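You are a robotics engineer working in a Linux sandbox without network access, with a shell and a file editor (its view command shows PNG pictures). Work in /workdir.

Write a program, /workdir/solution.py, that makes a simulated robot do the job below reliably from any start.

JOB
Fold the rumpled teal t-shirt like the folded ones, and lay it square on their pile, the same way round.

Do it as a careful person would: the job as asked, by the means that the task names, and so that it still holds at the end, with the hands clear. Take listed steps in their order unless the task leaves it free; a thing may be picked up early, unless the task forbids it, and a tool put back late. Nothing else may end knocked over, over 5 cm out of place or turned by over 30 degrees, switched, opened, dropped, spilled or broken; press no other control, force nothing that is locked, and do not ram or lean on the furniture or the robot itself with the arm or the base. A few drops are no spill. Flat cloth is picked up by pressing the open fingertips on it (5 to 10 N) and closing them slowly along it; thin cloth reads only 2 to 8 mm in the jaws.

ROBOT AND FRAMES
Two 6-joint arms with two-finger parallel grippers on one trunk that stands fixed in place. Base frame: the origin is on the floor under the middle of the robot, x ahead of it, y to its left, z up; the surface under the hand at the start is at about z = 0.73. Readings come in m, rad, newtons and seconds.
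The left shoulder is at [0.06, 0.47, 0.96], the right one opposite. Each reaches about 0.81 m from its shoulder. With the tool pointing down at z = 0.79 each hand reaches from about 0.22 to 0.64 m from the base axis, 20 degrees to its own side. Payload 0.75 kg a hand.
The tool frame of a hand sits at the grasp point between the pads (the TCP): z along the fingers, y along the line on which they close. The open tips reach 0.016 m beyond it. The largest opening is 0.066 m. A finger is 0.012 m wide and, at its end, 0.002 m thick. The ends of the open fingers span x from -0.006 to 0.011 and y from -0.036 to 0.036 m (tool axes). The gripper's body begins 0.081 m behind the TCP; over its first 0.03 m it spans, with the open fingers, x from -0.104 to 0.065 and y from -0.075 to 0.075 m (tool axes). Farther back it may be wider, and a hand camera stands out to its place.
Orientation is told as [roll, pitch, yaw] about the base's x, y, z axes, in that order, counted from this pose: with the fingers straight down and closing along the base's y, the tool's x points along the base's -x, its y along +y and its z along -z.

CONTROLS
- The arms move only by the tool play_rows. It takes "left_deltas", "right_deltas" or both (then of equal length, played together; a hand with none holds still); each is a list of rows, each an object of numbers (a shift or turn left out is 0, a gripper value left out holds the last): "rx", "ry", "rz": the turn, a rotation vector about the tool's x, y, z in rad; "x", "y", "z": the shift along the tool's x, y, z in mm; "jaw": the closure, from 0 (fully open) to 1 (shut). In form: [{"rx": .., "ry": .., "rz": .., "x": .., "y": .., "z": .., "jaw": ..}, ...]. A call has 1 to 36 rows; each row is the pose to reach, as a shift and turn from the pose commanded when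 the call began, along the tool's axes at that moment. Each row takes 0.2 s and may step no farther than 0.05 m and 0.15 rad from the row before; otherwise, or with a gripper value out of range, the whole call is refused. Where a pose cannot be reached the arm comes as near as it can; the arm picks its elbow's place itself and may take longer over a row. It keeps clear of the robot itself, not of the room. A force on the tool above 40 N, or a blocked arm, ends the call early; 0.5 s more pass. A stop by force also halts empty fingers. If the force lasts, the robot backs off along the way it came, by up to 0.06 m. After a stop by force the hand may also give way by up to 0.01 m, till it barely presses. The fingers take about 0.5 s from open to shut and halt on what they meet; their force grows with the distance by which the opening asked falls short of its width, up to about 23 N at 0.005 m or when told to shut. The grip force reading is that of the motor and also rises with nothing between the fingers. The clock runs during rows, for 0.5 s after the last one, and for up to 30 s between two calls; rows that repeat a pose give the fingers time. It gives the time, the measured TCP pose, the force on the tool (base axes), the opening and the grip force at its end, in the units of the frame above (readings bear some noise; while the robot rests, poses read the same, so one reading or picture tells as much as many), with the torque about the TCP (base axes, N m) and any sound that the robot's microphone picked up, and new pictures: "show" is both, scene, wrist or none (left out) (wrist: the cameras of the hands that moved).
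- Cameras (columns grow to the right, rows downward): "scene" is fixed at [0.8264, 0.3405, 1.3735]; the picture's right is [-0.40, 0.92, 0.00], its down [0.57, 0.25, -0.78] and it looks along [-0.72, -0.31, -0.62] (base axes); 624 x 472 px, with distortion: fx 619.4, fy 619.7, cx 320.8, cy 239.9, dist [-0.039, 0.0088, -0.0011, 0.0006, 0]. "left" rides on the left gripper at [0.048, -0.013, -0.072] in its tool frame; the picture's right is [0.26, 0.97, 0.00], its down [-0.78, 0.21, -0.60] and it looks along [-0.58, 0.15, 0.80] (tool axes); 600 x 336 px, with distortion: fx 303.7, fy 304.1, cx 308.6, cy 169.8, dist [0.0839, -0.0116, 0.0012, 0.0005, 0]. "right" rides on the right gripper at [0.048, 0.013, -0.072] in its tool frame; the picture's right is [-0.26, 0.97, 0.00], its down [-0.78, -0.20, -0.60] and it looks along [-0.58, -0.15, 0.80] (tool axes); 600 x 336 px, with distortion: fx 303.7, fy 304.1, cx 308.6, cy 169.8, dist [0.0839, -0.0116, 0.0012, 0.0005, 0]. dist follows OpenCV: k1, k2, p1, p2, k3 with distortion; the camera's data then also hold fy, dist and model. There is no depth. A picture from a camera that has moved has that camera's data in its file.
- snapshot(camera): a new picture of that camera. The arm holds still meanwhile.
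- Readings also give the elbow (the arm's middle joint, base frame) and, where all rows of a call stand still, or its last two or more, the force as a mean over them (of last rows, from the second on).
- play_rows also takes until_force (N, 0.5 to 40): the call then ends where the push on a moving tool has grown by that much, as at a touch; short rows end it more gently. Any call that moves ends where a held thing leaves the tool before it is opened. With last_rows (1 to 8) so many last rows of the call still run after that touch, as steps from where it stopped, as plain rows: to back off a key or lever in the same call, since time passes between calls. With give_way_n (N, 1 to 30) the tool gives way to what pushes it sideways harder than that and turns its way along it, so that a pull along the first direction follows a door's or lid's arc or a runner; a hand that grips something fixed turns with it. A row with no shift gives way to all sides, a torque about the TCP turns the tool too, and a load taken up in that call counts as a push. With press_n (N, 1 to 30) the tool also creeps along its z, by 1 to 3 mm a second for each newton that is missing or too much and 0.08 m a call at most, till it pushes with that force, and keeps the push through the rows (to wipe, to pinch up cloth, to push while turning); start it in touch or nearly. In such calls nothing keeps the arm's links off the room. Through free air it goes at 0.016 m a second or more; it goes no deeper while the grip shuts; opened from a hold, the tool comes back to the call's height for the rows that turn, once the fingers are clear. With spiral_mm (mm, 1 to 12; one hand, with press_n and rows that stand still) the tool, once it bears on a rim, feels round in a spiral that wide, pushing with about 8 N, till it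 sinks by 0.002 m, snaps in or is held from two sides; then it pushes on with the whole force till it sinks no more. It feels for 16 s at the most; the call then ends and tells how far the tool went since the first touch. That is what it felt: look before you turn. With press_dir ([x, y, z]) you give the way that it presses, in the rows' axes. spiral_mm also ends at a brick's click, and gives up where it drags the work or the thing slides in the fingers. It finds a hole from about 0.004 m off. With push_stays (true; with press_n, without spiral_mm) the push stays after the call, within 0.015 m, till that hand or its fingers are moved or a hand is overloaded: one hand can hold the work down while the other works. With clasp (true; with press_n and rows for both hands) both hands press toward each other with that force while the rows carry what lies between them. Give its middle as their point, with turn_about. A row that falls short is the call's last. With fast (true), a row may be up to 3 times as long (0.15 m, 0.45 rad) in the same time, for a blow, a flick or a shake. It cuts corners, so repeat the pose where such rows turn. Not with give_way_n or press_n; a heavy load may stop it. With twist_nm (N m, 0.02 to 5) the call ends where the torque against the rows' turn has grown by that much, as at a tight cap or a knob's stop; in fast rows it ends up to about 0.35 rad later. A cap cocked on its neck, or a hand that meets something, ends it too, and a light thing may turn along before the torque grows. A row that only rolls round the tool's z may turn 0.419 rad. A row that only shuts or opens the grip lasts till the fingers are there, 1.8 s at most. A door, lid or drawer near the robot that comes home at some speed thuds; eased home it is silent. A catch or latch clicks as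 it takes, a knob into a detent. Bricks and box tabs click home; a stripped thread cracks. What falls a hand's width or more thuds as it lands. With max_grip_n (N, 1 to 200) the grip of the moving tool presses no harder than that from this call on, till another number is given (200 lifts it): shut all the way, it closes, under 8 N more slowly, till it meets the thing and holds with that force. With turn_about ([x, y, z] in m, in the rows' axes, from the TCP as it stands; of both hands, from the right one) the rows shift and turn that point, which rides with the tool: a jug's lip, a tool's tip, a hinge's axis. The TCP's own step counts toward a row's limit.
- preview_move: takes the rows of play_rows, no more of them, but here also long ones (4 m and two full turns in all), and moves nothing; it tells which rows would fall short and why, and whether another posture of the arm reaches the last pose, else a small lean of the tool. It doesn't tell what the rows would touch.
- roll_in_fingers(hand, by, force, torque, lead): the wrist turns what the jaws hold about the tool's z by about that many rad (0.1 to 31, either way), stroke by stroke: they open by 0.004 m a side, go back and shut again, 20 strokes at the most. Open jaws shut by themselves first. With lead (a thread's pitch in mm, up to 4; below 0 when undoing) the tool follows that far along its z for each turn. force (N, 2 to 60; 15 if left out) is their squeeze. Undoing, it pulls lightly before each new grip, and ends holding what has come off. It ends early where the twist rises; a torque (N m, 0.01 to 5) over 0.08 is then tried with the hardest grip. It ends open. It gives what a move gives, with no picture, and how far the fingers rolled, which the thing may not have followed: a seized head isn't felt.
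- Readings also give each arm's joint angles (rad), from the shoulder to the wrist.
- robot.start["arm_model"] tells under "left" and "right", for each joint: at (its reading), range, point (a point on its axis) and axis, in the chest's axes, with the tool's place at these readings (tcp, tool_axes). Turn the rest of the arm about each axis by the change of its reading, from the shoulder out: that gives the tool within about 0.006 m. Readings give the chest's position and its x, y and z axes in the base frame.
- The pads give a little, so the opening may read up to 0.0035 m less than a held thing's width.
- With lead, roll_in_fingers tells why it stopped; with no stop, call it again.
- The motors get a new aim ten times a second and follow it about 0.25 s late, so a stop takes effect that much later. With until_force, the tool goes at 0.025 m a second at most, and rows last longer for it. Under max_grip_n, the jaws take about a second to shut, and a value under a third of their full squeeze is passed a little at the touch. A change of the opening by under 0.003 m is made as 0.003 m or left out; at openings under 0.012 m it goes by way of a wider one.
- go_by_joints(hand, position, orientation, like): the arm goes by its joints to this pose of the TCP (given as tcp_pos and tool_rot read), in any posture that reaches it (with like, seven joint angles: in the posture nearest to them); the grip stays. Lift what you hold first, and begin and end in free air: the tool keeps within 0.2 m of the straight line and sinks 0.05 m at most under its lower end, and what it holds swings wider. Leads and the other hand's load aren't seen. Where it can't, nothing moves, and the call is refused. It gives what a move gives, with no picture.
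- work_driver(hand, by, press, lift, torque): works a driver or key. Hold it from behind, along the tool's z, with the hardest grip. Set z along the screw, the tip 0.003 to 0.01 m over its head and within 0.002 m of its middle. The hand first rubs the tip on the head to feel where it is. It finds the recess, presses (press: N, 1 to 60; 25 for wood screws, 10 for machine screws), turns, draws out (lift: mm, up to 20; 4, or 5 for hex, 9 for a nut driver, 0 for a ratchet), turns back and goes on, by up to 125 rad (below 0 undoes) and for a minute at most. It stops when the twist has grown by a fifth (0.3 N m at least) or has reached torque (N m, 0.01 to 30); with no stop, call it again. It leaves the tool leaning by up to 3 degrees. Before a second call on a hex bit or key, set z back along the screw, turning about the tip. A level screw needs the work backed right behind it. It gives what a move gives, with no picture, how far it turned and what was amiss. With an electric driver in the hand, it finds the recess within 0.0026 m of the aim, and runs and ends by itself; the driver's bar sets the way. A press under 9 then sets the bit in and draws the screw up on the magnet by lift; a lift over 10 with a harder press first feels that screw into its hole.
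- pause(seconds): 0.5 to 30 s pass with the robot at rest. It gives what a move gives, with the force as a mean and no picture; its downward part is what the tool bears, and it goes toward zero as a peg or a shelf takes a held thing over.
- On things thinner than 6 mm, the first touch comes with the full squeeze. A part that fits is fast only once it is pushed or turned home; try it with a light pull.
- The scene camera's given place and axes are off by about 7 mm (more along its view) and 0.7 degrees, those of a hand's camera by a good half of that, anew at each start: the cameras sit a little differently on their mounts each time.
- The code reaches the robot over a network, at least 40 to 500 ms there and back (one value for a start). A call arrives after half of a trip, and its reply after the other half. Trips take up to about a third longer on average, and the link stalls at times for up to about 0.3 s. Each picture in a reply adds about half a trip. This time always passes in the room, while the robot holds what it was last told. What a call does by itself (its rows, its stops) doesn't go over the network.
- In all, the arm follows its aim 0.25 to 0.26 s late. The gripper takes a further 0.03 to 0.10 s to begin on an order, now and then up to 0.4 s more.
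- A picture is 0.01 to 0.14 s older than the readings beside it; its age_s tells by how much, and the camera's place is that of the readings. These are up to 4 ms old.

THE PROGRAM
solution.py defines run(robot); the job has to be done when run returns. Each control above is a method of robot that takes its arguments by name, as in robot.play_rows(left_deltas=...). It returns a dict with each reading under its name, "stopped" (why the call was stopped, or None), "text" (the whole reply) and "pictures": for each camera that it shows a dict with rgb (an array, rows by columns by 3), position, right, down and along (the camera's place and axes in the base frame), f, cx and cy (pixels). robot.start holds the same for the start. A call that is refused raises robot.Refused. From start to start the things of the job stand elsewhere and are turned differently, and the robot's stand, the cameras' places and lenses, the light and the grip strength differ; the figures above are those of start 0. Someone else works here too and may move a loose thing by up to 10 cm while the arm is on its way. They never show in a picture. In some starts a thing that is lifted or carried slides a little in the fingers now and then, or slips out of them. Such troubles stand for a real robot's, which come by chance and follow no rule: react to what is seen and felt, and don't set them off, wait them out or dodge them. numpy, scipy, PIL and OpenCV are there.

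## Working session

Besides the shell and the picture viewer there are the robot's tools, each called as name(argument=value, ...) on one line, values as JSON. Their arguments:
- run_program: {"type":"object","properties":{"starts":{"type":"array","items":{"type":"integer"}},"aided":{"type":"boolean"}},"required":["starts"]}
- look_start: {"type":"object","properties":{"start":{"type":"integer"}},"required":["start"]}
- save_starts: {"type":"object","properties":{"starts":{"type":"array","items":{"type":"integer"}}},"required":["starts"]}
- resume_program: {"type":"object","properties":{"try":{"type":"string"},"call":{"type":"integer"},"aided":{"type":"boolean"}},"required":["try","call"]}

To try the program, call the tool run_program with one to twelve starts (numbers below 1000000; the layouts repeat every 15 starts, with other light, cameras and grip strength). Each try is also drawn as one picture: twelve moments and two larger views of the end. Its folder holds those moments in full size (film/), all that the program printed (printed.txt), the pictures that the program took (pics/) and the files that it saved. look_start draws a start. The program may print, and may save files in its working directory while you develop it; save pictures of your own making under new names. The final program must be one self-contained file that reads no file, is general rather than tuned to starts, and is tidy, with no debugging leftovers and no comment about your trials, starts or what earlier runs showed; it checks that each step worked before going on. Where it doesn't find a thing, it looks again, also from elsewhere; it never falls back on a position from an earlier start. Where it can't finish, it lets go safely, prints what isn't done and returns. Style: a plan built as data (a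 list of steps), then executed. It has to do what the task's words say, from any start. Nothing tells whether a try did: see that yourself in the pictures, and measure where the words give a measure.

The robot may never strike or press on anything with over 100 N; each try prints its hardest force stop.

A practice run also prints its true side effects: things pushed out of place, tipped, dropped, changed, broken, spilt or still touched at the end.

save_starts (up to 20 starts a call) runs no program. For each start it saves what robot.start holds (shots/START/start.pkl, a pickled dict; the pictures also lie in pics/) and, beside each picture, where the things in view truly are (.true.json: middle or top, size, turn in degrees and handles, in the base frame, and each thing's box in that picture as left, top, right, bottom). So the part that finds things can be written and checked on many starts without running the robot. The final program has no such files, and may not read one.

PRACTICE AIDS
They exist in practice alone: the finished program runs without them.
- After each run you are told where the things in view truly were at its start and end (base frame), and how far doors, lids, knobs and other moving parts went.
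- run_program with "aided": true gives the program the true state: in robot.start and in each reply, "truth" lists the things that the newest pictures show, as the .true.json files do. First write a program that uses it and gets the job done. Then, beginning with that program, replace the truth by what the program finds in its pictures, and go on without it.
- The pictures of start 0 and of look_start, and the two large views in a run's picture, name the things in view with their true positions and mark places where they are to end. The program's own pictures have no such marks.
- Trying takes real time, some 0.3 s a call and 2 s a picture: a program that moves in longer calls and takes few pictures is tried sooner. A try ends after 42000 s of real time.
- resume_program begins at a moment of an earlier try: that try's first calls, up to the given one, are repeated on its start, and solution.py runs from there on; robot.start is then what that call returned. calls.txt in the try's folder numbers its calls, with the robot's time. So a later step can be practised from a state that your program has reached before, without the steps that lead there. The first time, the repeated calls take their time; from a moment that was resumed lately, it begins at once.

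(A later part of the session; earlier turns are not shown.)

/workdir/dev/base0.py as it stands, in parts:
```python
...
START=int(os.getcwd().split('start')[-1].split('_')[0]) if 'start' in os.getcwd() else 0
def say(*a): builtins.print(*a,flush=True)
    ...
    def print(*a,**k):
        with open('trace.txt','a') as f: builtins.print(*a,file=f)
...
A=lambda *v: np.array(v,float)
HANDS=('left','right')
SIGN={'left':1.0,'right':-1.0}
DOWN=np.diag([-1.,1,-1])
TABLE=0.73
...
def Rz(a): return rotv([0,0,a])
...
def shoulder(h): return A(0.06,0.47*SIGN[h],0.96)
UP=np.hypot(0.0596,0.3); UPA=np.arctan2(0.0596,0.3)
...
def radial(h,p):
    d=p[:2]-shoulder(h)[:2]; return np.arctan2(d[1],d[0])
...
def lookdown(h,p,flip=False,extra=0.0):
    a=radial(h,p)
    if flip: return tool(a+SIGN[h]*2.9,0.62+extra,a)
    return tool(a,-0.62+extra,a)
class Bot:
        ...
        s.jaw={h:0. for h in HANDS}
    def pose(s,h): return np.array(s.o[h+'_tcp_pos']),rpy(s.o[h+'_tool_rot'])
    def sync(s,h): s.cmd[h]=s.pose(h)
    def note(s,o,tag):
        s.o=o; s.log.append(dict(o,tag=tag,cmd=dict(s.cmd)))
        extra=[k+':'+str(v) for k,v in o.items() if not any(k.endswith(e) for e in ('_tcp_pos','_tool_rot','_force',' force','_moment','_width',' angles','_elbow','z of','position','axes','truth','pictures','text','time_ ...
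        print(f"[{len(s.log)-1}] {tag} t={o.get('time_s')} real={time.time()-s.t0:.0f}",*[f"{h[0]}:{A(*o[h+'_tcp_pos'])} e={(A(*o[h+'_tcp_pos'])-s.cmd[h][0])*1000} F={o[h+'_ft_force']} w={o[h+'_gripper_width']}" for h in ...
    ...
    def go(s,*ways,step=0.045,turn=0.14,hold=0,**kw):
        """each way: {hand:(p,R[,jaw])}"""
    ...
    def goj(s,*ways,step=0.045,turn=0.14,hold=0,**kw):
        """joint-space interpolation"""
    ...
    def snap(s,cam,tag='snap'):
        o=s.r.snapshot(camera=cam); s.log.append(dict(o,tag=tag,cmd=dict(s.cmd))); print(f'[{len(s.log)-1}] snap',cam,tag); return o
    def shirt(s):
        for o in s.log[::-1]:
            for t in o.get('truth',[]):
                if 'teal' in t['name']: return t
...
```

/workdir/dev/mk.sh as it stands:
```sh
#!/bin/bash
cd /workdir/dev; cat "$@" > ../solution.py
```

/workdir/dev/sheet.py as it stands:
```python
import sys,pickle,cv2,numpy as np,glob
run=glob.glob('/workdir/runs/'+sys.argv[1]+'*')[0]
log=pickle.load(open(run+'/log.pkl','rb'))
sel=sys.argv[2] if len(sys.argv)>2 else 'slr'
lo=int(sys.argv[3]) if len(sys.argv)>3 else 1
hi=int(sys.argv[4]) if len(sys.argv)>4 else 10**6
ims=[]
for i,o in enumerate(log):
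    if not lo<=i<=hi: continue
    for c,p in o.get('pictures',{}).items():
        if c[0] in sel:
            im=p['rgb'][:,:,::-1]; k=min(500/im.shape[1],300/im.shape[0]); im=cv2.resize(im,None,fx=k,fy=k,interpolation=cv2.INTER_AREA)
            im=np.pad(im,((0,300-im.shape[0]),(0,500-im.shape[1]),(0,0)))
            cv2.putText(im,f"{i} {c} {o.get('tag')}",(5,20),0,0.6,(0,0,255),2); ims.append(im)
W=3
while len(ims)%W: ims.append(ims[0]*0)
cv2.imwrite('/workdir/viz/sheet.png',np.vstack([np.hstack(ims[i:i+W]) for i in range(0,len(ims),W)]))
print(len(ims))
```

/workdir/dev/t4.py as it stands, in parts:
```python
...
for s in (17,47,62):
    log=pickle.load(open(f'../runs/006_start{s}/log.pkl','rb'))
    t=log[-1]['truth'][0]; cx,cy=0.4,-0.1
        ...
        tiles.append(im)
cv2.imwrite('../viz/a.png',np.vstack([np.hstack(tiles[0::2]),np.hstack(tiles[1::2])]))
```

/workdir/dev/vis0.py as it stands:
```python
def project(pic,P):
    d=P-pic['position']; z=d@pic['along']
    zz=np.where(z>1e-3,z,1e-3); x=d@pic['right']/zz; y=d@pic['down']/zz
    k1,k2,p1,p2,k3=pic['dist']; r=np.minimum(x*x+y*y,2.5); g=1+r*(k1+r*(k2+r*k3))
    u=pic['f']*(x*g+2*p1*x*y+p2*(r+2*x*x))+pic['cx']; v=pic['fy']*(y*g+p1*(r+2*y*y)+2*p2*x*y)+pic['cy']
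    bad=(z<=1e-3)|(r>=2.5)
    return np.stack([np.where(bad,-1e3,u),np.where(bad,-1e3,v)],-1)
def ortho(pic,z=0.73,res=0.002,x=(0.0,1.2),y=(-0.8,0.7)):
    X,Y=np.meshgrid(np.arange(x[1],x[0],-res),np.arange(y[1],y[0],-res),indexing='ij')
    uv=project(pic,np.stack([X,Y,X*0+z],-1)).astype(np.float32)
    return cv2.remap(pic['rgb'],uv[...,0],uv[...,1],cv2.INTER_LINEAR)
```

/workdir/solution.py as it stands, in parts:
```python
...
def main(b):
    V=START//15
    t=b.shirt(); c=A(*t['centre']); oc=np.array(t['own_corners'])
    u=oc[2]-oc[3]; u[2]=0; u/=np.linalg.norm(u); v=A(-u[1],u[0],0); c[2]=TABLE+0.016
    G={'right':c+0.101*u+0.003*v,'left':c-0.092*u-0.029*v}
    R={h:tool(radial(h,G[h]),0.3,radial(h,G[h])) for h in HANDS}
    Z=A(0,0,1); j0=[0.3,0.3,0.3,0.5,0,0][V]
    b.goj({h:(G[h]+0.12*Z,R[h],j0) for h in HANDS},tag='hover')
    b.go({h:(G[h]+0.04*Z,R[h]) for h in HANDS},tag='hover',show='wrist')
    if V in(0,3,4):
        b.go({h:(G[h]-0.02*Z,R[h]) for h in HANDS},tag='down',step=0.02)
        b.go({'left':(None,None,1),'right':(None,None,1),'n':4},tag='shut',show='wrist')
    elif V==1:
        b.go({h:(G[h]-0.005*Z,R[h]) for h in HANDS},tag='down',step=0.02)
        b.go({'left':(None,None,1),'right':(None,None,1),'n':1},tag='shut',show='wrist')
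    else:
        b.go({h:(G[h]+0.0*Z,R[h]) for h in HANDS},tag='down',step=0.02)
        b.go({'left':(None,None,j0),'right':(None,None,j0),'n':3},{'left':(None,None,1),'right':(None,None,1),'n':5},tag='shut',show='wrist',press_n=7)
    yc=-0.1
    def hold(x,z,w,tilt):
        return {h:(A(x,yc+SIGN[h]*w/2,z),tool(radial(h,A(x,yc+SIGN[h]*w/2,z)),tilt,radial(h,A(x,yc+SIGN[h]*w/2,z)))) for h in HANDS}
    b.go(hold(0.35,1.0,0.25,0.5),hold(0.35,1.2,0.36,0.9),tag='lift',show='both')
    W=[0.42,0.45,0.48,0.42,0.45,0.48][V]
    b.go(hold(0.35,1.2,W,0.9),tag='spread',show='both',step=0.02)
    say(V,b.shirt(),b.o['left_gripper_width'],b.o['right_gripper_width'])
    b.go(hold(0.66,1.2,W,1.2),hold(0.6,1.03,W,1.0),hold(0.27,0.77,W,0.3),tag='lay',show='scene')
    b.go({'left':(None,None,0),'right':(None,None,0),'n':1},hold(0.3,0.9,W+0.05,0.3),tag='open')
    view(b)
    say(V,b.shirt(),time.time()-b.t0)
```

View /workdir/viz/a.png

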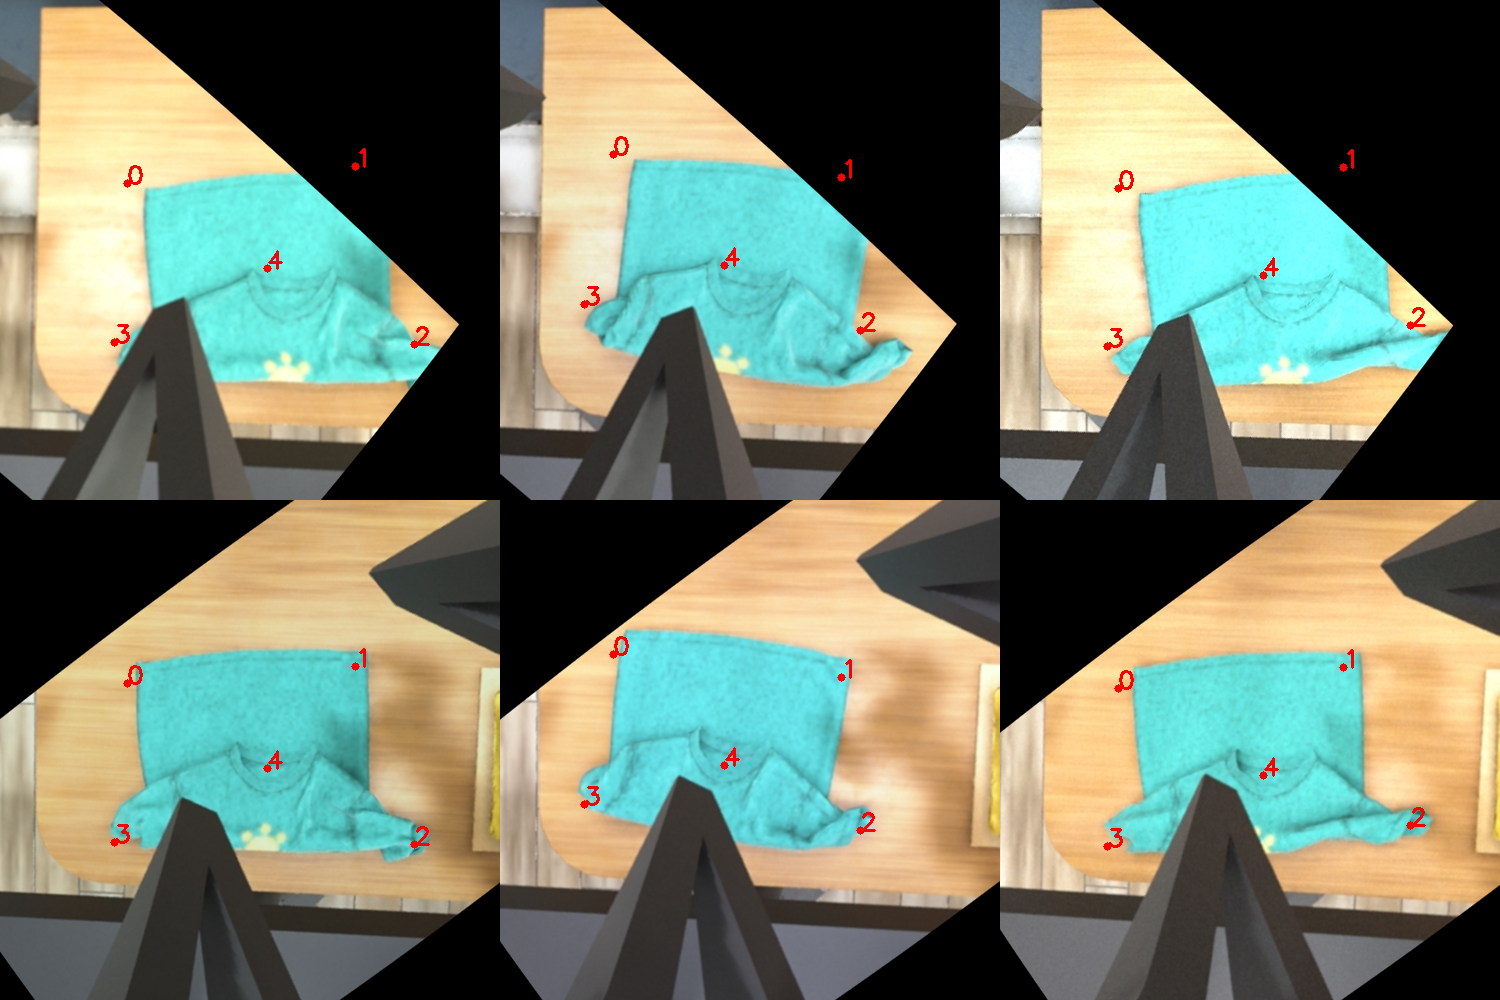

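```bash
cd /workdir/dev && cat > base1.py <<'E'
def ikv(h,p,R):
    w=p-0.2*R[...,2]-shoulder(h); d=np.linalg.norm(w,axis=-1)
    q0=np.arctan2(w[...,1],w[...,0])
    bend=np.arccos(np.clip((d*d-UP*UP-0.09)/(2*UP*0.3),-1,1))
    lean=np.arctan2(np.hypot(w[...,0],w[...,1]),w[...,2])-np.arctan2(0.3*np.sin(bend),UP+0.3*np.cos(bend))
    a=lean+bend; c0,s0,ca,sa=np.cos(q0),np.sin(q0),np.cos(a),np.sin(a)
    B=np.stack([np.stack([c0*ca,s0*ca,-sa],-1),np.stack([-s0,c0,0*c0],-1),np.stack([c0*sa,s0*sa,ca],-1)],-2)
    M=B@R
    return np.stack([q0,lean-UPA,bend+UPA,np.arctan2(M[...,1,2],M[...,0,2]),np.arccos(np.clip(M[...,2,2],-1,1)),np.arctan2(M[...,2,1],-M[...,2,0])],-1),d
BODY=np.array([[x,y,z] for x,y,z in [(0.065,0.03,-0.081),(0.065,-0.03,-0.081),(0.03,0.075,-0.081),(0.03,-0.075,-0.081),(-0.03,0.075,-0.081),(-0.03,-0.075,-0.081),(-0.104,0.03,-0.081),(-0.104,-0.03,-0.081),(-0.11,0,-0.12),(0,0,-0.2)]])
def strain(h,p,R,floor=TABLE):
    q,d=ikv(h,p,R); over=lambda v:np.maximum(v,0)**2
    c=over((d-0.575)/0.02)+over((q[...,4]-2.0)/0.12)+over((0.45-q[...,4])/0.2)+over((abs(q[...,5])-2.8)/0.15)+over((q[...,2]-2.9)/0.12)+over((q[...,1]-1.1)/0.08)+over((abs(q[...,3])-2.0)/0.4)
    b=np.asarray(p)[...,None,:]+BODY@np.swapaxes(R,-1,-2)
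    c=c+over((floor+0.035-b[...,2].min(-1))/0.015)+over((0.03-np.maximum(b[...,0]-0.17,b[...,2]-0.84).min(-1))/0.015)
    return c
G_=np.stack(np.meshgrid(np.linspace(-0.6,0.6,7),np.linspace(-1.2,1.6,29),np.linspace(-1.2,1.2,17),indexing='ij'),-1).reshape(-1,3)
GR=Rot.from_euler('ZYX',G_*[1,-1,1]).as_matrix()@DOWN
def orient(h,p,yaw,w=(3,0.3,1),prev=None,floor=TABLE):
    R=Rz(yaw)@GR; c=strain(h,p,R,floor)*3+(G_**2)@np.array(w,float)
    if prev is not None: c=c+0.5*(3-np.einsum('nij,ij->n',R,prev))
    i=c.argmin()
    if strain(h,p,R[i],floor)>1: print('  !! strained',h,p,G_[i],strain(h,p,R[i],floor))
    return R[i]
def wrap(a): return (a+np.pi)%(2*np.pi)-np.pi
def natural(h,p,close):
    y=close+np.pi/2
    return y if abs(wrap(y-radial(h,p)))<np.pi/2 else y+np.pi
Z=A(0,0,1)
def P3(p,z): return A(p[0],p[1],z)
def ang(v): return np.arctan2(v[1],v[0])
def unit(v): return v/np.linalg.norm(v)
def view(b,l=(0.42,0.1,1.2),r=(0.42,-0.2,1.2),show='both'):
    pl=A(*l); pr=A(*r)
    return b.goj({'left':(pl,lookdown('left',pl,True),0),'right':(pr,lookdown('right',pr,True),0)},show=show,tag='view')
def tipz(R,opening):
    return max(-(R@A(x,y,0.016))[2] for x in (-0.006,0.011) for y in (-opening/2-0.002,opening/2+0.002))
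def pinch(b,G,opening=0.04,depth=0.005,floor=TABLE,show=None,hover=0.1):
    """G: {hand:(xy,yaw)}"""
    R={h:orient(h,P3(g,floor+0.016),y,(4,0.3,60)) for h,(g,y) in G.items()}
    P={h:P3(G[h][0],floor+tipz(R[h],opening)) for h in G}; j0=1-opening/0.066
    b.goj({h:(P[h]+hover*Z,R[h],j0) for h in G},{h:(P[h]+0.035*Z,R[h],j0) for h in G},tag='hover',show=show)
    fix={h:(P[h]-b.pose(h)[0])*A(1,1,0) for h in G}
    b.go({h:(P[h]+fix[h]+0.008*Z,R[h]) for h in G},{**{h:(P[h]+fix[h]-depth*Z,R[h]) for h in G},'n':2},{**{h:(None,None,1) for h in G},'n':1},tag='pinch',step=0.02,show=show)
    return {h:G[h][1] for h in G}
def carry(b,pts,**kw):
    """pts: list of {hand:(p,yaw)}"""
    prev={h:b.cmd[h][1] for h in HANDS}; ways=[]
    for w in pts:
        way={k:v for k,v in w.items() if k not in HANDS}
        for h in HANDS:
            if h in w:
                prev[h]=orient(h,w[h][0],w[h][1],prev=prev[h]); way[h]=(w[h][0],prev[h])+tuple(w[h][2:])
        ways.append(way)
    return b.go(*ways,**kw)
def release(b,hands,away={},opening=0.04,show=None):
    j=1-opening/0.066
    b.go({**{h:(None,None,j) for h in hands},'n':1},{**{h:(b.cmd[h][0]+away.get(h,0*Z)+0.03*Z,None) for h in hands},'n':2},{h:(b.cmd[h][0]+away.get(h,0*Z)+0.1*Z,None) for h in hands},tag='release',show=show)
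def keys(b):
    t=b.shirt(); return np.array(t['own_corners']+[t['neck']])
def open_heap(b,yc,x0=0.62,x1=0.28,W=0.44):
    t=b.shirt(); c=A(*t['centre']); oc=np.array(t['own_corners'])
    u=oc[2]-oc[3]; u[2]=0; u/=np.linalg.norm(u); v=A(-u[1],u[0],0)
    G={'right':c+0.101*u+0.003*v,'left':c-0.092*u-0.029*v}
    pinch(b,{h:(G[h],radial(h,G[h])) for h in HANDS},hover=0.13)
    hold=lambda x,z,w:{h:(A(x,yc+SIGN[h]*w/2,z),-SIGN[h]*0.6) for h in HANDS}
    carry(b,[hold(0.4,0.95,0.3),hold(x0,1.07,W),hold(x0-0.04,0.96,W),hold(x1,0.77,W)],tag='lay')
    release(b,HANDS,{h:A(0,SIGN[h]*0.02,0) for h in HANDS})
E
cat > e4.py <<'E'
def main(b):
    V=START//15; yc=-0.08
    open_heap(b,yc)
    o=b.snap('scene'); K=keys(b); say(V,K.round(3).tolist())
    e=unit((K[0]-K[1])*A(1,1,0)); n=A(e[1],-e[0],0)
    two=lambda l,r,yl,yr,**k:{'left':(A(*l),yl),'right':(A(*r),yr),**k}
    if V in (0,1,4,5):
        if V==5: G={'left':(K[0]-0.02*e-0.004*n,ang(-e)),'right':(K[1]+0.02*e-0.004*n,ang(e))}
        else: G={'left':(K[0]-0.004*e-0.02*n,ang(n)),'right':(K[1]+0.004*e-0.02*n,ang(n))}
        Y=pinch(b,G,show='wrist',opening=0.035); W=0.29 if V==5 else 0.3
        def hold(x,z,y=yc,a=0): 
            d=A(-np.sin(a),np.cos(a),0)*W/2
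            return two(A(x,y,z)+d,A(x,y,z)-d,Y['left']+a,Y['right']+a)
        if V in (0,5):
            carry(b,[hold(0.45,0.95),hold(0.3,1.22)],tag='hang',show='scene')
            carry(b,[hold(0.26,1.15),hold(0.4,0.98),hold(0.64,0.79),hold(0.64,0.77)],tag='lay',show='scene')
        elif V==1:
            carry(b,[hold(0.5,0.95),hold(0.6,1.2)],tag='hang',show='scene')
            carry(b,[hold(0.6,1.1),hold(0.28,0.78),hold(0.26,0.77)],tag='lay',show='scene')
        else:
            carry(b,[hold(0.45,0.95),hold(0.36,1.22,-0.15,0.7)],tag='hang',show='scene')
            carry(b,[hold(0.34,1.12,-0.2,0.7),hold(0.42,0.95,-0.05,0.9),hold(0.46,0.78,0.06,1.2),hold(0.47,0.77,0.09,1.3)],tag='lay',show='scene')
    elif V==2:
        mid=K[4]-0.035*n
        G={'left':(mid+0.125*e,ang(-e)),'right':(mid-0.125*e,ang(e))}
        Y=pinch(b,G,show='wrist',opening=0.035,floor=TABLE+0.008,depth=0.002); W=0.25
        hold=lambda x,z:two((x,yc+W/2,z),(x,yc-W/2,z),Y['left'],Y['right'])
        carry(b,[hold(0.35,0.95),hold(0.6,1.18)],tag='hang',show='scene')
        carry(b,[hold(0.6,1.08),hold(0.28,0.78),hold(0.26,0.77)],tag='lay',show='scene')
    else:
        G={'left':(K[0]-0.004*e-0.02*n,ang(n)),'right':(K[3],ang(e))}
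        Y=pinch(b,G,show='wrist',opening=0.035); W=0.3
        hold=lambda x,z:two((x,yc+W/2,z),(x,yc-W/2,z),-1.4,0.3)
        carry(b,[two(P3(K[0],0.9),P3(K[3],0.9),Y['left'],Y['right']),hold(0.58,1.2)],tag='hang',show='scene')
        carry(b,[hold(0.58,1.08),hold(0.28,0.78),hold(0.26,0.77)],tag='lay',show='scene')
    release(b,HANDS)
    view(b)
    view(b,(0.55,0.1,1.2),(0.55,-0.2,1.2),'wrist')
    say(V,keys(b).round(3).tolist(),b.shirt()['lies_open'],time.time()-b.t0)
E
cat > fake.py <<'E'
# dry run of solution.py against an ideal arm (no cloth); prints reach warnings
import sys,pickle,os,numpy as np
src=open('/workdir/solution.py').read()
for st in map(int,sys.argv[1:]):
    g={}; exec(src,g); g['START']=st; print('== start',st)
    Rot=g['Rot']
    class F:
        Refused=Exception
        def __init__(s):
            s.start=pickle.load(open(f'/workdir/shots/{st%15}/start.pkl','rb'))
            import json; s.truth=json.load(open(f'/workdir/shots/{st%15}/pics/000_scene.true.json'))['things']; s.start['truth']=s.truth
            s.p={h:(np.array(s.start[h+'_tcp_pos']),g['rpy'](s.start[h+'_tool_rot'])) for h in ('left','right')}; s.t=0; s.n=0
        def reply(s):
            o=dict(s.start); o['time_s']=round(s.t,1)
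            for h,(p,R) in s.p.items(): o[h+'_tcp_pos']=list(p); o[h+'_tool_rot']=list(Rot.from_matrix(R@g['DOWN']).as_euler('xyz'))
            if s.n>3 and os.path.exists('fake_truth.py'): o['truth']=eval(open('fake_truth.py').read())
            return {k:v for k,v in o.items() if k!='arm_model'}
        def snapshot(s,camera): return s.reply()
        def play_rows(s,**k):
            s.n+=1
            for h in s.p:
                rows=k.get(h+'_deltas')
                if not rows: continue
                p0,R0=s.p[h]; last=s.p[h]; ql=g['ik'](h,*last)
                for i,r in enumerate(rows):
                    p=p0+R0@np.array([r[a] for a in 'xyz'])/1000; R=R0@g['rotv']([r['r'+a] for a in 'xyz'])
                    lim=3 if k.get('fast') else 1
                    if np.linalg.norm(p-last[0])>0.05*lim or Rot.from_matrix(last[1].T@R).magnitude()>0.15*lim: print('   REFUSED',h,i)
                    q=g['ik'](h,p,R)
                    if q is None or g['margin'](h,p,R)<0 or (ql is not None and abs(q-ql).max()>0.5): print('   BAD row',h,i,p,q)
                    last=(p,R); ql=q
                s.p[h]=last; n=len(rows)
            s.t+=0.2*n+0.7
            return s.reply()
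    g['Bot'].save=lambda s:None
    def note(s,o,tag): s.o=o; s.log.append(o); print(' ',tag,o['time_s'],end=';')
    g['Bot'].note=note
    g['run'](F())
E
echo "[{'name':'teal','lies_open':0.6,'own_corners':[[0.52,0.08,0.731],[0.52,-0.24,0.731],[0.28,-0.3,0.74],[0.28,0.12,0.731]],'neck':[0.39,-0.09,0.736]}]" > fake_truth.py
./mk.sh base0.py base1.py e4.py; python3 fake.py 2 17 32 47 62 77 | cut -c1-300
```

```text
== start 2
  hover 3.1;  pinch 4.8;  lay 10.3;  release 12.0;[5] snap scene snap
0 [[0.52, 0.08, 0.731], [0.52, -0.24, 0.731], [0.28, -0.3, 0.74], [0.28, 0.12, 0.731], [0.39, -0.09, 0.736]]
  hover 14.5;  pinch 16.2;  hang 19.3;  lay 23.0;  release 24.7;  view 29.0;  !! unreachable left [0.55 0.1  1.2 ] NoneTraceback (most recent call last):
  File "/workdir/dev/fake.py", line 38, in <module>
    g['run'](F())
    ~~~~~~~~^^^^^
  File "<string>", line 125, in run
  File "<string>", line 232, in main
  File "<string>", line 161, in view
  File "<string>", line 110, in goj
TypeError: unsupported operand type(s) for -: 'NoneType' and 'float'
```

```bash
cd /workdir/dev && sed -i 's/view(b,(0.55,0.1,1.2),(0.55,-0.2,1.2)/view(b,(0.55,0.2,1.15),(0.55,-0.25,1.15)/' e4.py && ./mk.sh base0.py base1.py e4.py; python3 fake.py 2 17 32 47 62 77 | grep -v '^[0-9]' | cut -c1-300
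```

```text
== start 2
  hover 3.1;  pinch 4.8;  lay 10.3;  release 12.0;[5] snap scene snap
  hover 14.5;  pinch 16.2;  hang 19.3;  lay 23.0;  release 24.7;  view 29.0;  view 30.5;0 [[0.52, 0.08, 0.731], [0.52, -0.24, 0.731], [0.28, -0.3, 0.74], [0.28, 0.12, 0.731], [0.39, -0.09, 0.736]] 0.6 0.14676403999328613
== start 17
  hover 3.1;  pinch 4.8;  lay 10.3;  release 12.0;[5] snap scene snap
  hover 14.5;  pinch 16.2;  hang 19.5;  lay 23.6;  release 25.3;  view 29.4;  view 30.9;1 [[0.52, 0.08, 0.731], [0.52, -0.24, 0.731], [0.28, -0.3, 0.74], [0.28, 0.12, 0.731], [0.39, -0.09, 0.736]] 0.6 0.14103460311889648
== start 32
  hover 3.1;  pinch 4.8;  lay 10.3;  release 12.0;[5] snap scene snap
  hover 14.7;  pinch 16.4;  hang 20.1;  lay 24.0;  release 25.7;  view 32.4;  view 33.9;2 [[0.52, 0.08, 0.731], [0.52, -0.24, 0.731], [0.28, -0.3, 0.74], [0.28, 0.12, 0.731], [0.39, -0.09, 0.736]] 0.6 0.18854069709777832
== start 47
  hover 3.1;  pinch 4.8;  lay 10.3;  release 12.0;[5] snap scene snap
  hover 15.5;  pinch 17.2;  hang 21.3;  lay 25.2;  release 26.9;  view 33.2;  view 34.7;3 [[0.52, 0.08, 0.731], [0.52, -0.24, 0.731], [0.28, -0.3, 0.74], [0.28, 0.12, 0.731], [0.39, -0.09, 0.736]] 0.6 0.18915843963623047
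== start 62
  hover 3.1;  pinch 4.8;  lay 10.3;  release 12.0;[5] snap scene snap
  hover 14.5;  pinch 16.2;  hang 19.5;  !! strained right [0.615 0.05  0.77 ] [-0.2  1.  -0.3] 11.829049516033034
  !! unreachable right [0.615 0.05  0.77 ] [ 0.755  1.335  0.572 -0.029  0.206 -0.155]
   BAD row right 16 [0.615 0.05  0.77 ] [ 0.755  1.335  0.572 -0.029  0.206 -0.155]
  lay 23.6;  !! unreachable right [0.615 0.05  0.77 ] [ 0.755  1.335  0.572 -0.029  0.206 -0.155]
  !! unreachable right [0.615 0.05  0.8  ] [ 0.755  1.255  0.632 -0.027  0.226 -0.158]
   BAD row right 0 [0.615 0.05  0.77 ] [ 0.755  1.335  0.572 -0.029  0.206 -0.155]
   BAD row right 1 [0.615 0.05  0.785] [ 0.755  1.293  0.606 -0.028  0.214 -0.156]
   BAD row right 2 [0.615 0.05  0.8  ] [ 0.755  1.255  0.632 -0.027  0.226 -0.158]
  release 25.3;  view 30.6;  view 32.1;4 [[0.52, 0.08, 0.731], [0.52, -0.24, 0.731], [0.28, -0.3, 0.74], [0.28, 0.12, 0.731], [0.39, -0.09, 0.736]] 0.6 0.17468047142028809
== start 77
  hover 3.1;  pinch 4.8;  lay 10.3;  release 12.0;[5] snap scene snap
  hover 14.7;  pinch 16.4;  hang 19.5;  lay 23.4;  release 25.1;  view 31.4;  view 32.9;5 [[0.52, 0.08, 0.731], [0.52, -0.24, 0.731], [0.28, -0.3, 0.74], [0.28, 0.12, 0.731], [0.39, -0.09, 0.736]] 0.6 0.17482304573059082
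```

```bash
cd /workdir/dev && python3 - <<'E'
s=open('e4.py').read()
s=s.replace("hold(0.36,1.22,-0.15,0.7)]","hold(0.5,1.2,-0.15,-0.5)]").replace("[hold(0.34,1.12,-0.2,0.7),hold(0.42,0.95,-0.05,0.9),hold(0.46,0.78,0.06,1.2),hold(0.47,0.77,0.09,1.3)]","[hold(0.5,1.1,-0.17,-0.5),hold(0.44,0.95,-0.05,-0.9),hold(0.42,0.78,0.06,-1.2),hold(0.42,0.77,0.1,-1.3)]")
open('e4.py','w').write(s)
E
./mk.sh base0.py base1.py e4.py; python3 fake.py 62 | grep -v '^[0-9]' | cut -c1-300
```

```text
== start 62
  hover 3.1;  pinch 4.8;  lay 10.3;  release 12.0;[5] snap scene snap
  hover 14.5;  pinch 16.2;  hang 19.9;  lay 24.2;  release 25.9;  view 31.6;  view 33.1;4 [[0.52, 0.08, 0.731], [0.52, -0.24, 0.731], [0.28, -0.3, 0.74], [0.28, 0.12, 0.731], [0.39, -0.09, 0.736]] 0.6 0.14599227905273438
```

run_program(starts=[2,17,32,47,62,77], aided=true)

```text
start 2: the program ran to its end; ended at 33 s after 12 calls; force stops 0; side effects: none; picture: runs/007_start2/film.png
truly, at the start (base frame, m): small teal t-shirt middle [0.329, -0.015, 0.762], its own corners (two of the hem, then the upper outer ends) [[0.251, -0.007, 0.731], [0.323, -0.011, 0.731], [0.362, -0.121, 0.731], [0.288, 0.07, 0.731]], the middle of its top edge [0.408, -0.051, 0.735], 21% lying open; folded orange t-shirt middle [0.37, -0.51, 0.769], turned -89.0 degrees; folded yellow t-shirt middle [0.38, -0.506, 0.748], turned -91.0 degrees; linen board middle [0.375, -0.505, 0.734], turned -90.0 degrees
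truly, at the end (base frame, m): small teal t-shirt middle [0.406, 0.077, 0.746], its own corners (two of the hem, then the upper outer ends) [[0.648, 0.069, 0.741], [0.404, 0.044, 0.741], [0.45, -0.033, 0.736], [0.387, 0.13, 0.731]], the middle of its top edge [0.246, 0.074, 0.735], 34% lying open
0 [[0.575, 0.062, 0.732], [0.561, -0.251, 0.732], [0.313, -0.317, 0.743], [0.295, 0.135, 0.742], [0.409, -0.084, 0.736]]
0 [[0.648, 0.069, 0.741], [0.404, 0.044, 0.741], [0.45, -0.033, 0.736], [0.387, 0.13, 0.731], [0.246, 0.074, 0.735]] 0.34 425.212073802948

start 17: the program ran to its end; ended at 38 s after 12 calls; force stops 0; side effects: none; picture: runs/007_start17/film.png
truly, at the start (base frame, m): small teal t-shirt middle [0.329, -0.015, 0.762], its own corners (two of the hem, then the upper outer ends) [[0.251, -0.007, 0.731], [0.323, -0.011, 0.731], [0.362, -0.121, 0.731], [0.288, 0.07, 0.731]], the middle of its top edge [0.408, -0.051, 0.735], 21% lying open
truly, at the end (base frame, m): small teal t-shirt middle [0.424, -0.069, 0.738], its own corners (two of the hem, then the upper outer ends) [[0.271, 0.075, 0.742], [0.287, -0.234, 0.749], [0.566, -0.211, 0.756], [0.533, 0.108, 0.755]], the middle of its top edge [0.512, -0.072, 0.732], 73% lying open
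1 [[0.582, 0.064, 0.733], [0.572, -0.25, 0.735], [0.315, -0.32, 0.737], [0.302, 0.132, 0.74], [0.413, -0.087, 0.736]]
1 [[0.271, 0.075, 0.742], [0.287, -0.234, 0.749], [0.566, -0.211, 0.756], [0.533, 0.108, 0.755], [0.512, -0.072, 0.732]] 0.73 530.9150986671448

start 32: the program ran to its end; ended at 40 s after 12 calls; force stops 0; side effects: none; picture: runs/007_start32/film.png
truly, at the start (base frame, m): small teal t-shirt middle [0.329, -0.015, 0.762], its own corners (two of the hem, then the upper outer ends) [[0.251, -0.007, 0.731], [0.323, -0.011, 0.731], [0.362, -0.121, 0.731], [0.288, 0.07, 0.731]], the middle of its top edge [0.408, -0.051, 0.735], 21% lying open
truly, at the end (base frame, m): small teal t-shirt middle [0.457, -0.192, 0.746], its own corners (two of the hem, then the upper outer ends) [[0.535, -0.097, 0.732], [0.57, -0.254, 0.733], [0.322, -0.278, 0.738], [0.498, -0.219, 0.733]], the middle of its top edge [0.328, -0.166, 0.732], 36% lying open
2 [[0.576, 0.05, 0.732], [0.546, -0.258, 0.741], [0.282, -0.308, 0.742], [0.298, 0.136, 0.745], [0.387, -0.089, 0.736]]
2 [[0.535, -0.097, 0.732], [0.57, -0.254, 0.733], [0.322, -0.278, 0.738], [0.498, -0.219, 0.733], [0.328, -0.166, 0.732]] 0.36 555.3855013847351

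start 47: the program ran to its end; ended at 41 s after 12 calls; force stops 0; side effects: none; picture: runs/007_start47/film.png
truly, at the start (base frame, m): small teal t-shirt middle [0.329, -0.015, 0.762], its own corners (two of the hem, then the upper outer ends) [[0.251, -0.007, 0.731], [0.323, -0.011, 0.731], [0.362, -0.121, 0.731], [0.288, 0.07, 0.731]], the middle of its top edge [0.408, -0.051, 0.735], 21% lying open; folded orange t-shirt middle [0.37, -0.51, 0.769], turned -89.0 degrees; folded yellow t-shirt middle [0.38, -0.506, 0.748], turned -91.0 degrees; linen board middle [0.375, -0.505, 0.734], turned -90.0 degrees
truly, at the end (base frame, m): small teal t-shirt middle [0.392, -0.076, 0.736], its own corners (two of the hem, then the upper outer ends) [[0.584, 0.075, 0.735], [0.572, -0.23, 0.734], [0.33, -0.315, 0.739], [0.298, 0.138, 0.739]], the middle of its top edge [0.421, -0.074, 0.736], 70% lying open
3 [[0.584, 0.075, 0.735], [0.572, -0.23, 0.734], [0.33, -0.315, 0.739], [0.298, 0.138, 0.74], [0.421, -0.074, 0.736]]
3 [[0.584, 0.075, 0.735], [0.572, -0.23, 0.734], [0.33, -0.315, 0.739], [0.298, 0.138, 0.739], [0.421, -0.074, 0.736]] 0.7 413.579341173172

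start 62: the program ran to its end; ended at 37 s after 12 calls; force stops 0; side effects: none; picture: runs/007_start62/film.png
truly, at the start (base frame, m): small teal t-shirt middle [0.329, -0.015, 0.762], its own corners (two of the hem, then the upper outer ends) [[0.251, -0.007, 0.731], [0.323, -0.011, 0.731], [0.362, -0.121, 0.731], [0.288, 0.07, 0.731]], the middle of its top edge [0.408, -0.051, 0.735], 21% lying open; folded orange t-shirt middle [0.37, -0.51, 0.769], turned -89.0 degrees; folded yellow t-shirt middle [0.38, -0.506, 0.748], turned -91.0 degrees
truly, at the end (base frame, m): small teal t-shirt middle [0.452, -0.049, 0.739], its own corners (two of the hem, then the upper outer ends) [[0.567, 0.135, 0.75], [0.282, 0.035, 0.751], [0.38, -0.208, 0.748], [0.611, -0.045, 0.74]], the middle of its top edge [0.457, -0.161, 0.732], 67% lying open
4 [[0.58, 0.056, 0.743], [0.566, -0.253, 0.742], [0.294, -0.314, 0.737], [0.304, 0.13, 0.744], [0.406, -0.09, 0.736]]
4 [[0.567, 0.135, 0.75], [0.282, 0.035, 0.751], [0.38, -0.208, 0.748], [0.611, -0.045, 0.74], [0.457, -0.161, 0.732]] 0.67 458.8843092918396

start 77: the program ran to its end; ended at 36 s after 12 calls; force stops 0; side effects: none; picture: runs/007_start77/film.png
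truly, at the start (base frame, m): small teal t-shirt middle [0.329, -0.015, 0.762], its own corners (two of the hem, then the upper outer ends) [[0.251, -0.007, 0.731], [0.323, -0.011, 0.731], [0.362, -0.121, 0.731], [0.288, 0.07, 0.731]], the middle of its top edge [0.408, -0.051, 0.735], 21% lying open; folded orange t-shirt middle [0.37, -0.51, 0.769], turned -89.0 degrees; folded yellow t-shirt middle [0.38, -0.505, 0.748], turned -91.0 degrees; linen board middle [0.375, -0.505, 0.734], turned -90.0 degrees
truly, at the end (base frame, m): small teal t-shirt middle [0.446, -0.089, 0.737], its own corners (two of the hem, then the upper outer ends) [[0.668, 0.066, 0.732], [0.665, -0.247, 0.741], [0.345, -0.274, 0.731], [0.328, 0.124, 0.744]], the middle of its top edge [0.302, -0.094, 0.732], 87% lying open
5 [[0.59, 0.054, 0.732], [0.569, -0.251, 0.736], [0.307, -0.318, 0.736], [0.303, 0.136, 0.746], [0.407, -0.084, 0.736]]
5 [[0.668, 0.066, 0.732], [0.665, -0.247, 0.741], [0.345, -0.274, 0.731], [0.328, 0.124, 0.744], [0.302, -0.094, 0.732]] 0.87 446.9300928115845
```

```bash
cd /workdir/dev; cat > t5.py <<'E'
import sys,glob
exec(open('base0.py').read()); exec(open('vis0.py').read())
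tiles=[]
cx,cy=0.45,-0.1
for r in sorted(glob.glob('../runs/'+sys.argv[1]+'*'),key=lambda r:int(r.split('start')[1].split('_')[0])):
    log=pickle.load(open(r+'/log.pkl','rb'))
    t=[t for t in log[-1]['truth'] if 'teal' in t['name']][0]
    best=None
    for o in log[-2:]:
      for c in ('left','right'):
        if c not in o['pictures']: continue
        im=ortho(o['pictures'][c],res=0.0014,x=(cx-0.35,cx+0.35),y=(cy-0.35,cy+0.35))[:500,:500,::-1].copy()
        sc=(im[...,1].astype(int)-im[...,2]>40).sum()
        if best is None or sc>best[0]: best=(sc,im)
    im=best[1]
    for k,p in enumerate(t['own_corners']+[t['neck']]):
        q=(int((cy+0.35-p[1])/0.0014),int((cx+0.35-p[0])/0.0014)); cv2.circle(im,q,3,(0,0,255),-1); cv2.putText(im,str(k),q,0,0.6,(0,0,255),1)
    cv2.putText(im,r[-8:],(5,25),0,0.8,(0,0,255),2)
    tiles.append(im)
while len(tiles)%3: tiles.append(im*0)
cv2.imwrite('../viz/a.png',np.vstack([np.hstack(tiles[i:i+3]) for i in range(0,len(tiles),3)]))
E
python3 t5.py 007; for s in 2 17 32 47 62 77; do grep -E "pinch|hang" ../runs/007_start$s/trace.txt | tail -2| cut -c1-200; done
```

```text
[7] pinch t=17.6 real=253 l:[0.556 0.058 0.753] e=[ 1.818 -4.395  8.685] F=[0.4, -1.6, 5.6] w=0.0019 r:[ 0.542 -0.246  0.747] e=[1.603 3.121 6.1  ] F=[-3.4, -0.3, 5.2] w=0.0
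[8] hang t=21.0 real=321 l:[0.301 0.064 1.208] e=[  1.4  -6.1 -11.6] F=[0.1, 3.3, -7.9] w=0.0019 r:[ 0.3   -0.227  1.217] e=[-0.2  2.6 -3.3] F=[-0.4, -2.1, -8.2] w=0.0
[7] pinch t=22.7 real=366 l:[0.564 0.061 0.752] e=[ 0.234 -3.677  7.684] F=[-12.0, 11.7, 5.7] w=0.002 r:[ 0.551 -0.243  0.746] e=[-0.975  2.731  5.4  ] F=[-11.7, -5.8, 7.3] w=0.002
[8] hang t=26.0 real=430 l:[0.602 0.068 1.18 ] e=[  1.9  -1.9 -20.1] F=[-2.2, 2.3, -3.9] w=0.002 r:[ 0.604 -0.229  1.173] e=[  3.8   0.6 -27.3] F=[3.1, 1.8, -3.5] w=0.0017
[7] pinch t=22.1 real=400 l:[0.366 0.039 0.757] e=[ 1.834 -2.309  5.2  ] F=[2.3, -3.5, 2.5] w=0.0 r:[ 0.338 -0.208  0.758] e=[2.506 3.236 6.1  ] F=[-1.4, -1.8, 2.9] w=0.0022
[8] hang t=26.1 real=462 l:[0.596 0.047 1.181] e=[-4.5  2.2  0.5] F=[-14.1, 8.1, -4.7] w=0.0 r:[ 0.599 -0.205  1.177] e=[-0.6  0.  -3.1] F=[-17.0, -4.3, -9.9] w=0.0022
[7] pinch t=23.8 real=341 l:[0.53  0.062 0.841] e=[-124.616   -5.479   97.085] F=[-14.3, 14.1, 0.6] w=0.0345 r:[0.283 0.176 0.801] e=[  45.4   -114.2     56.785] F=[1.5, 2.9, 2.3] w=0.0347 right hand 
[8] hang t=27.7 real=352 l:[0.51  0.057 1.231] e=[-70.4 -12.6  31.2] F=[-5.8, 3.7, -3.1] w=0.0 r:[ 0.539 -0.172  1.131] e=[-41.   58.2 -68.9] F=[-0.3, -0.2, -5.7] w=0.0 left hand out of reach, approac
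[7] pinch t=18.2 real=252 l:[0.561 0.051 0.753] e=[ 0.721 -5.219  8.284] F=[-5.6, 4.8, 5.2] w=0.002 r:[ 0.545 -0.246  0.746] e=[1.097 4.898 5.4  ] F=[-3.0, -1.1, 5.3] w=0.0022
[8] hang t=22.2 real=331 l:[ 0.569 -0.02   1.199] e=[-3.214 -1.737 -0.8  ] F=[-10.8, 12.2, -3.1] w=0.002 r:[ 0.429 -0.278  1.192] e=[ 1.214  3.537 -7.7  ] F=[-2.6, -0.3, -7.3] w=0.0022
[7] pinch t=18.2 real=267 l:[0.587 0.032 0.759] e=[ 1.629 -4.944 14.776] F=[-4.9, 3.7, 9.2] w=0.0021 r:[ 0.566 -0.23   0.748] e=[1.634 4.545 6.9  ] F=[-8.9, -3.8, 4.1] w=0.0029
[8] hang t=21.6 real=333 l:[0.302 0.063 1.212] e=[ 2.  -1.9 -7.6] F=[-3.2, 1.9, -7.5] w=0.0021 r:[ 0.302 -0.221  1.21 ] e=[  1.6   3.9 -10.1] F=[1.7, 3.6, -4.7] w=0.0027
```

View /workdir/viz/a.png

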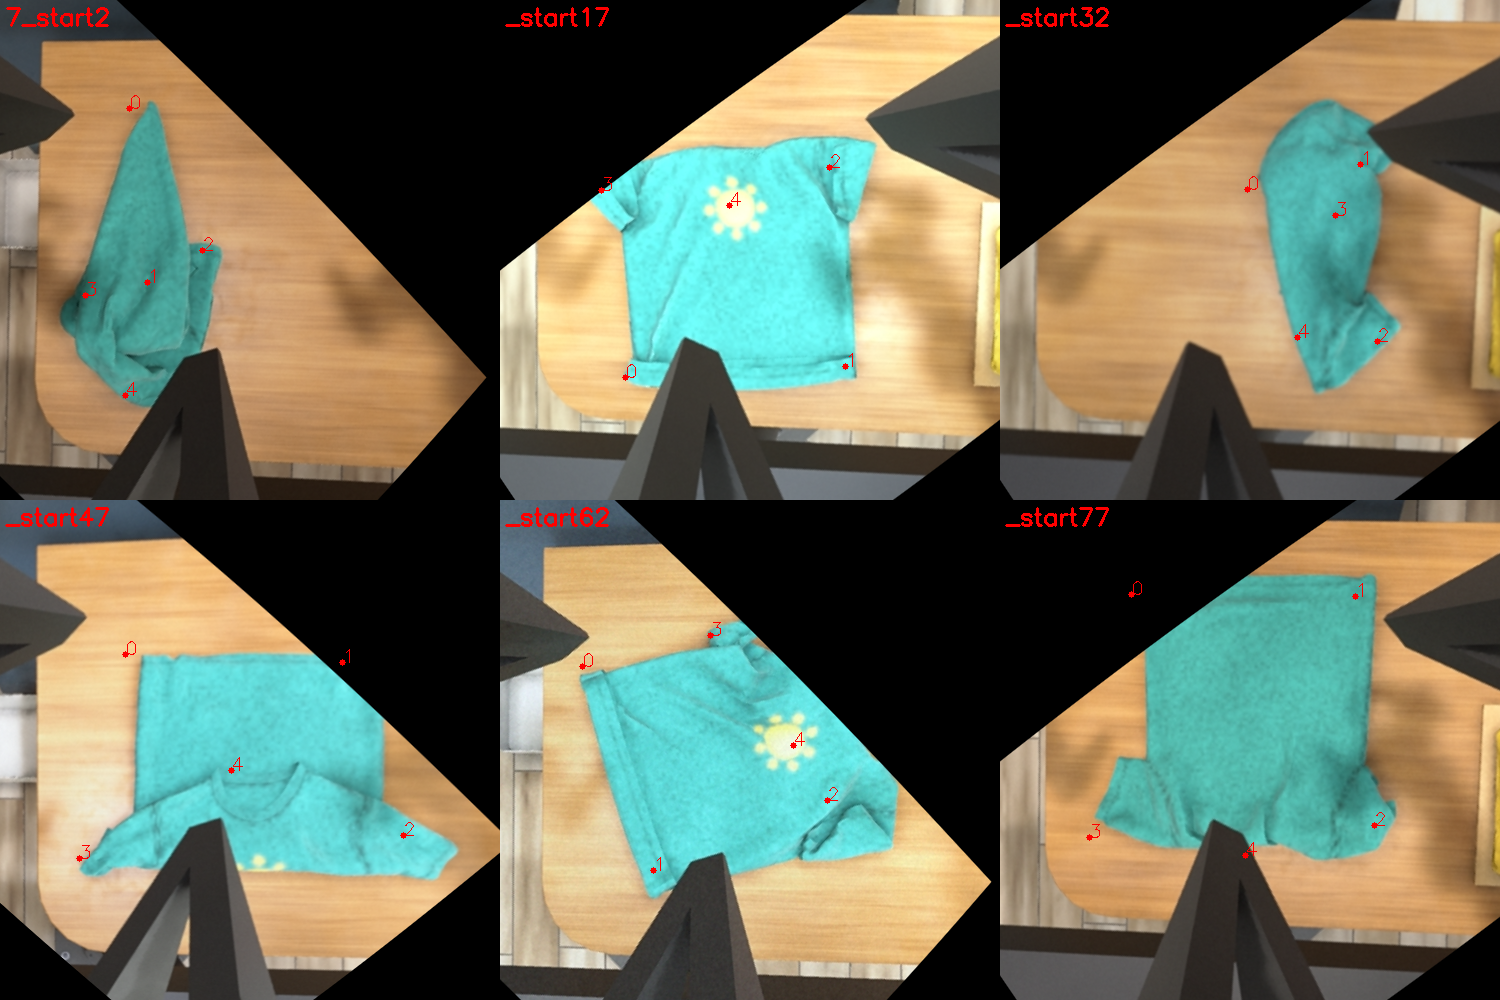

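```bash
cd /workdir; python3 dev/sheet.py 007_start77 slr 5; cp viz/sheet.png viz/b.png; python3 dev/sheet.py 007_start17 slr 6 9; grep -h "out of" runs/007_start47/trace.txt | cut -c190-420
```

```text
12
6
7 right hand out of reach, approached as far as the arm can:row 8 (row 8: the arm would meet the other arm; short by 0.005 m and 0.017 rad)
right hand out of reach, approached as far as the arm can:row 12 (row 12: joint 2 at its end (1 is at the shoulder); short by 0.017 m and 0.017 rad) the left wrist leant on something, up to 22 N:
ch, approached as far as the arm can:row 15 (row 15: the arm is stretched; short by 0.023 m and 0.07 rad)
roached as far as the arm can:row 14 (row 14: the arm would meet the robot's body; short by 0.013 m and 0.017 rad)
 of reach, approached as far as the arm can:row 2 (row 2: the arm would meet the robot's body; short by 0.013 m and 0.0 rad)
```

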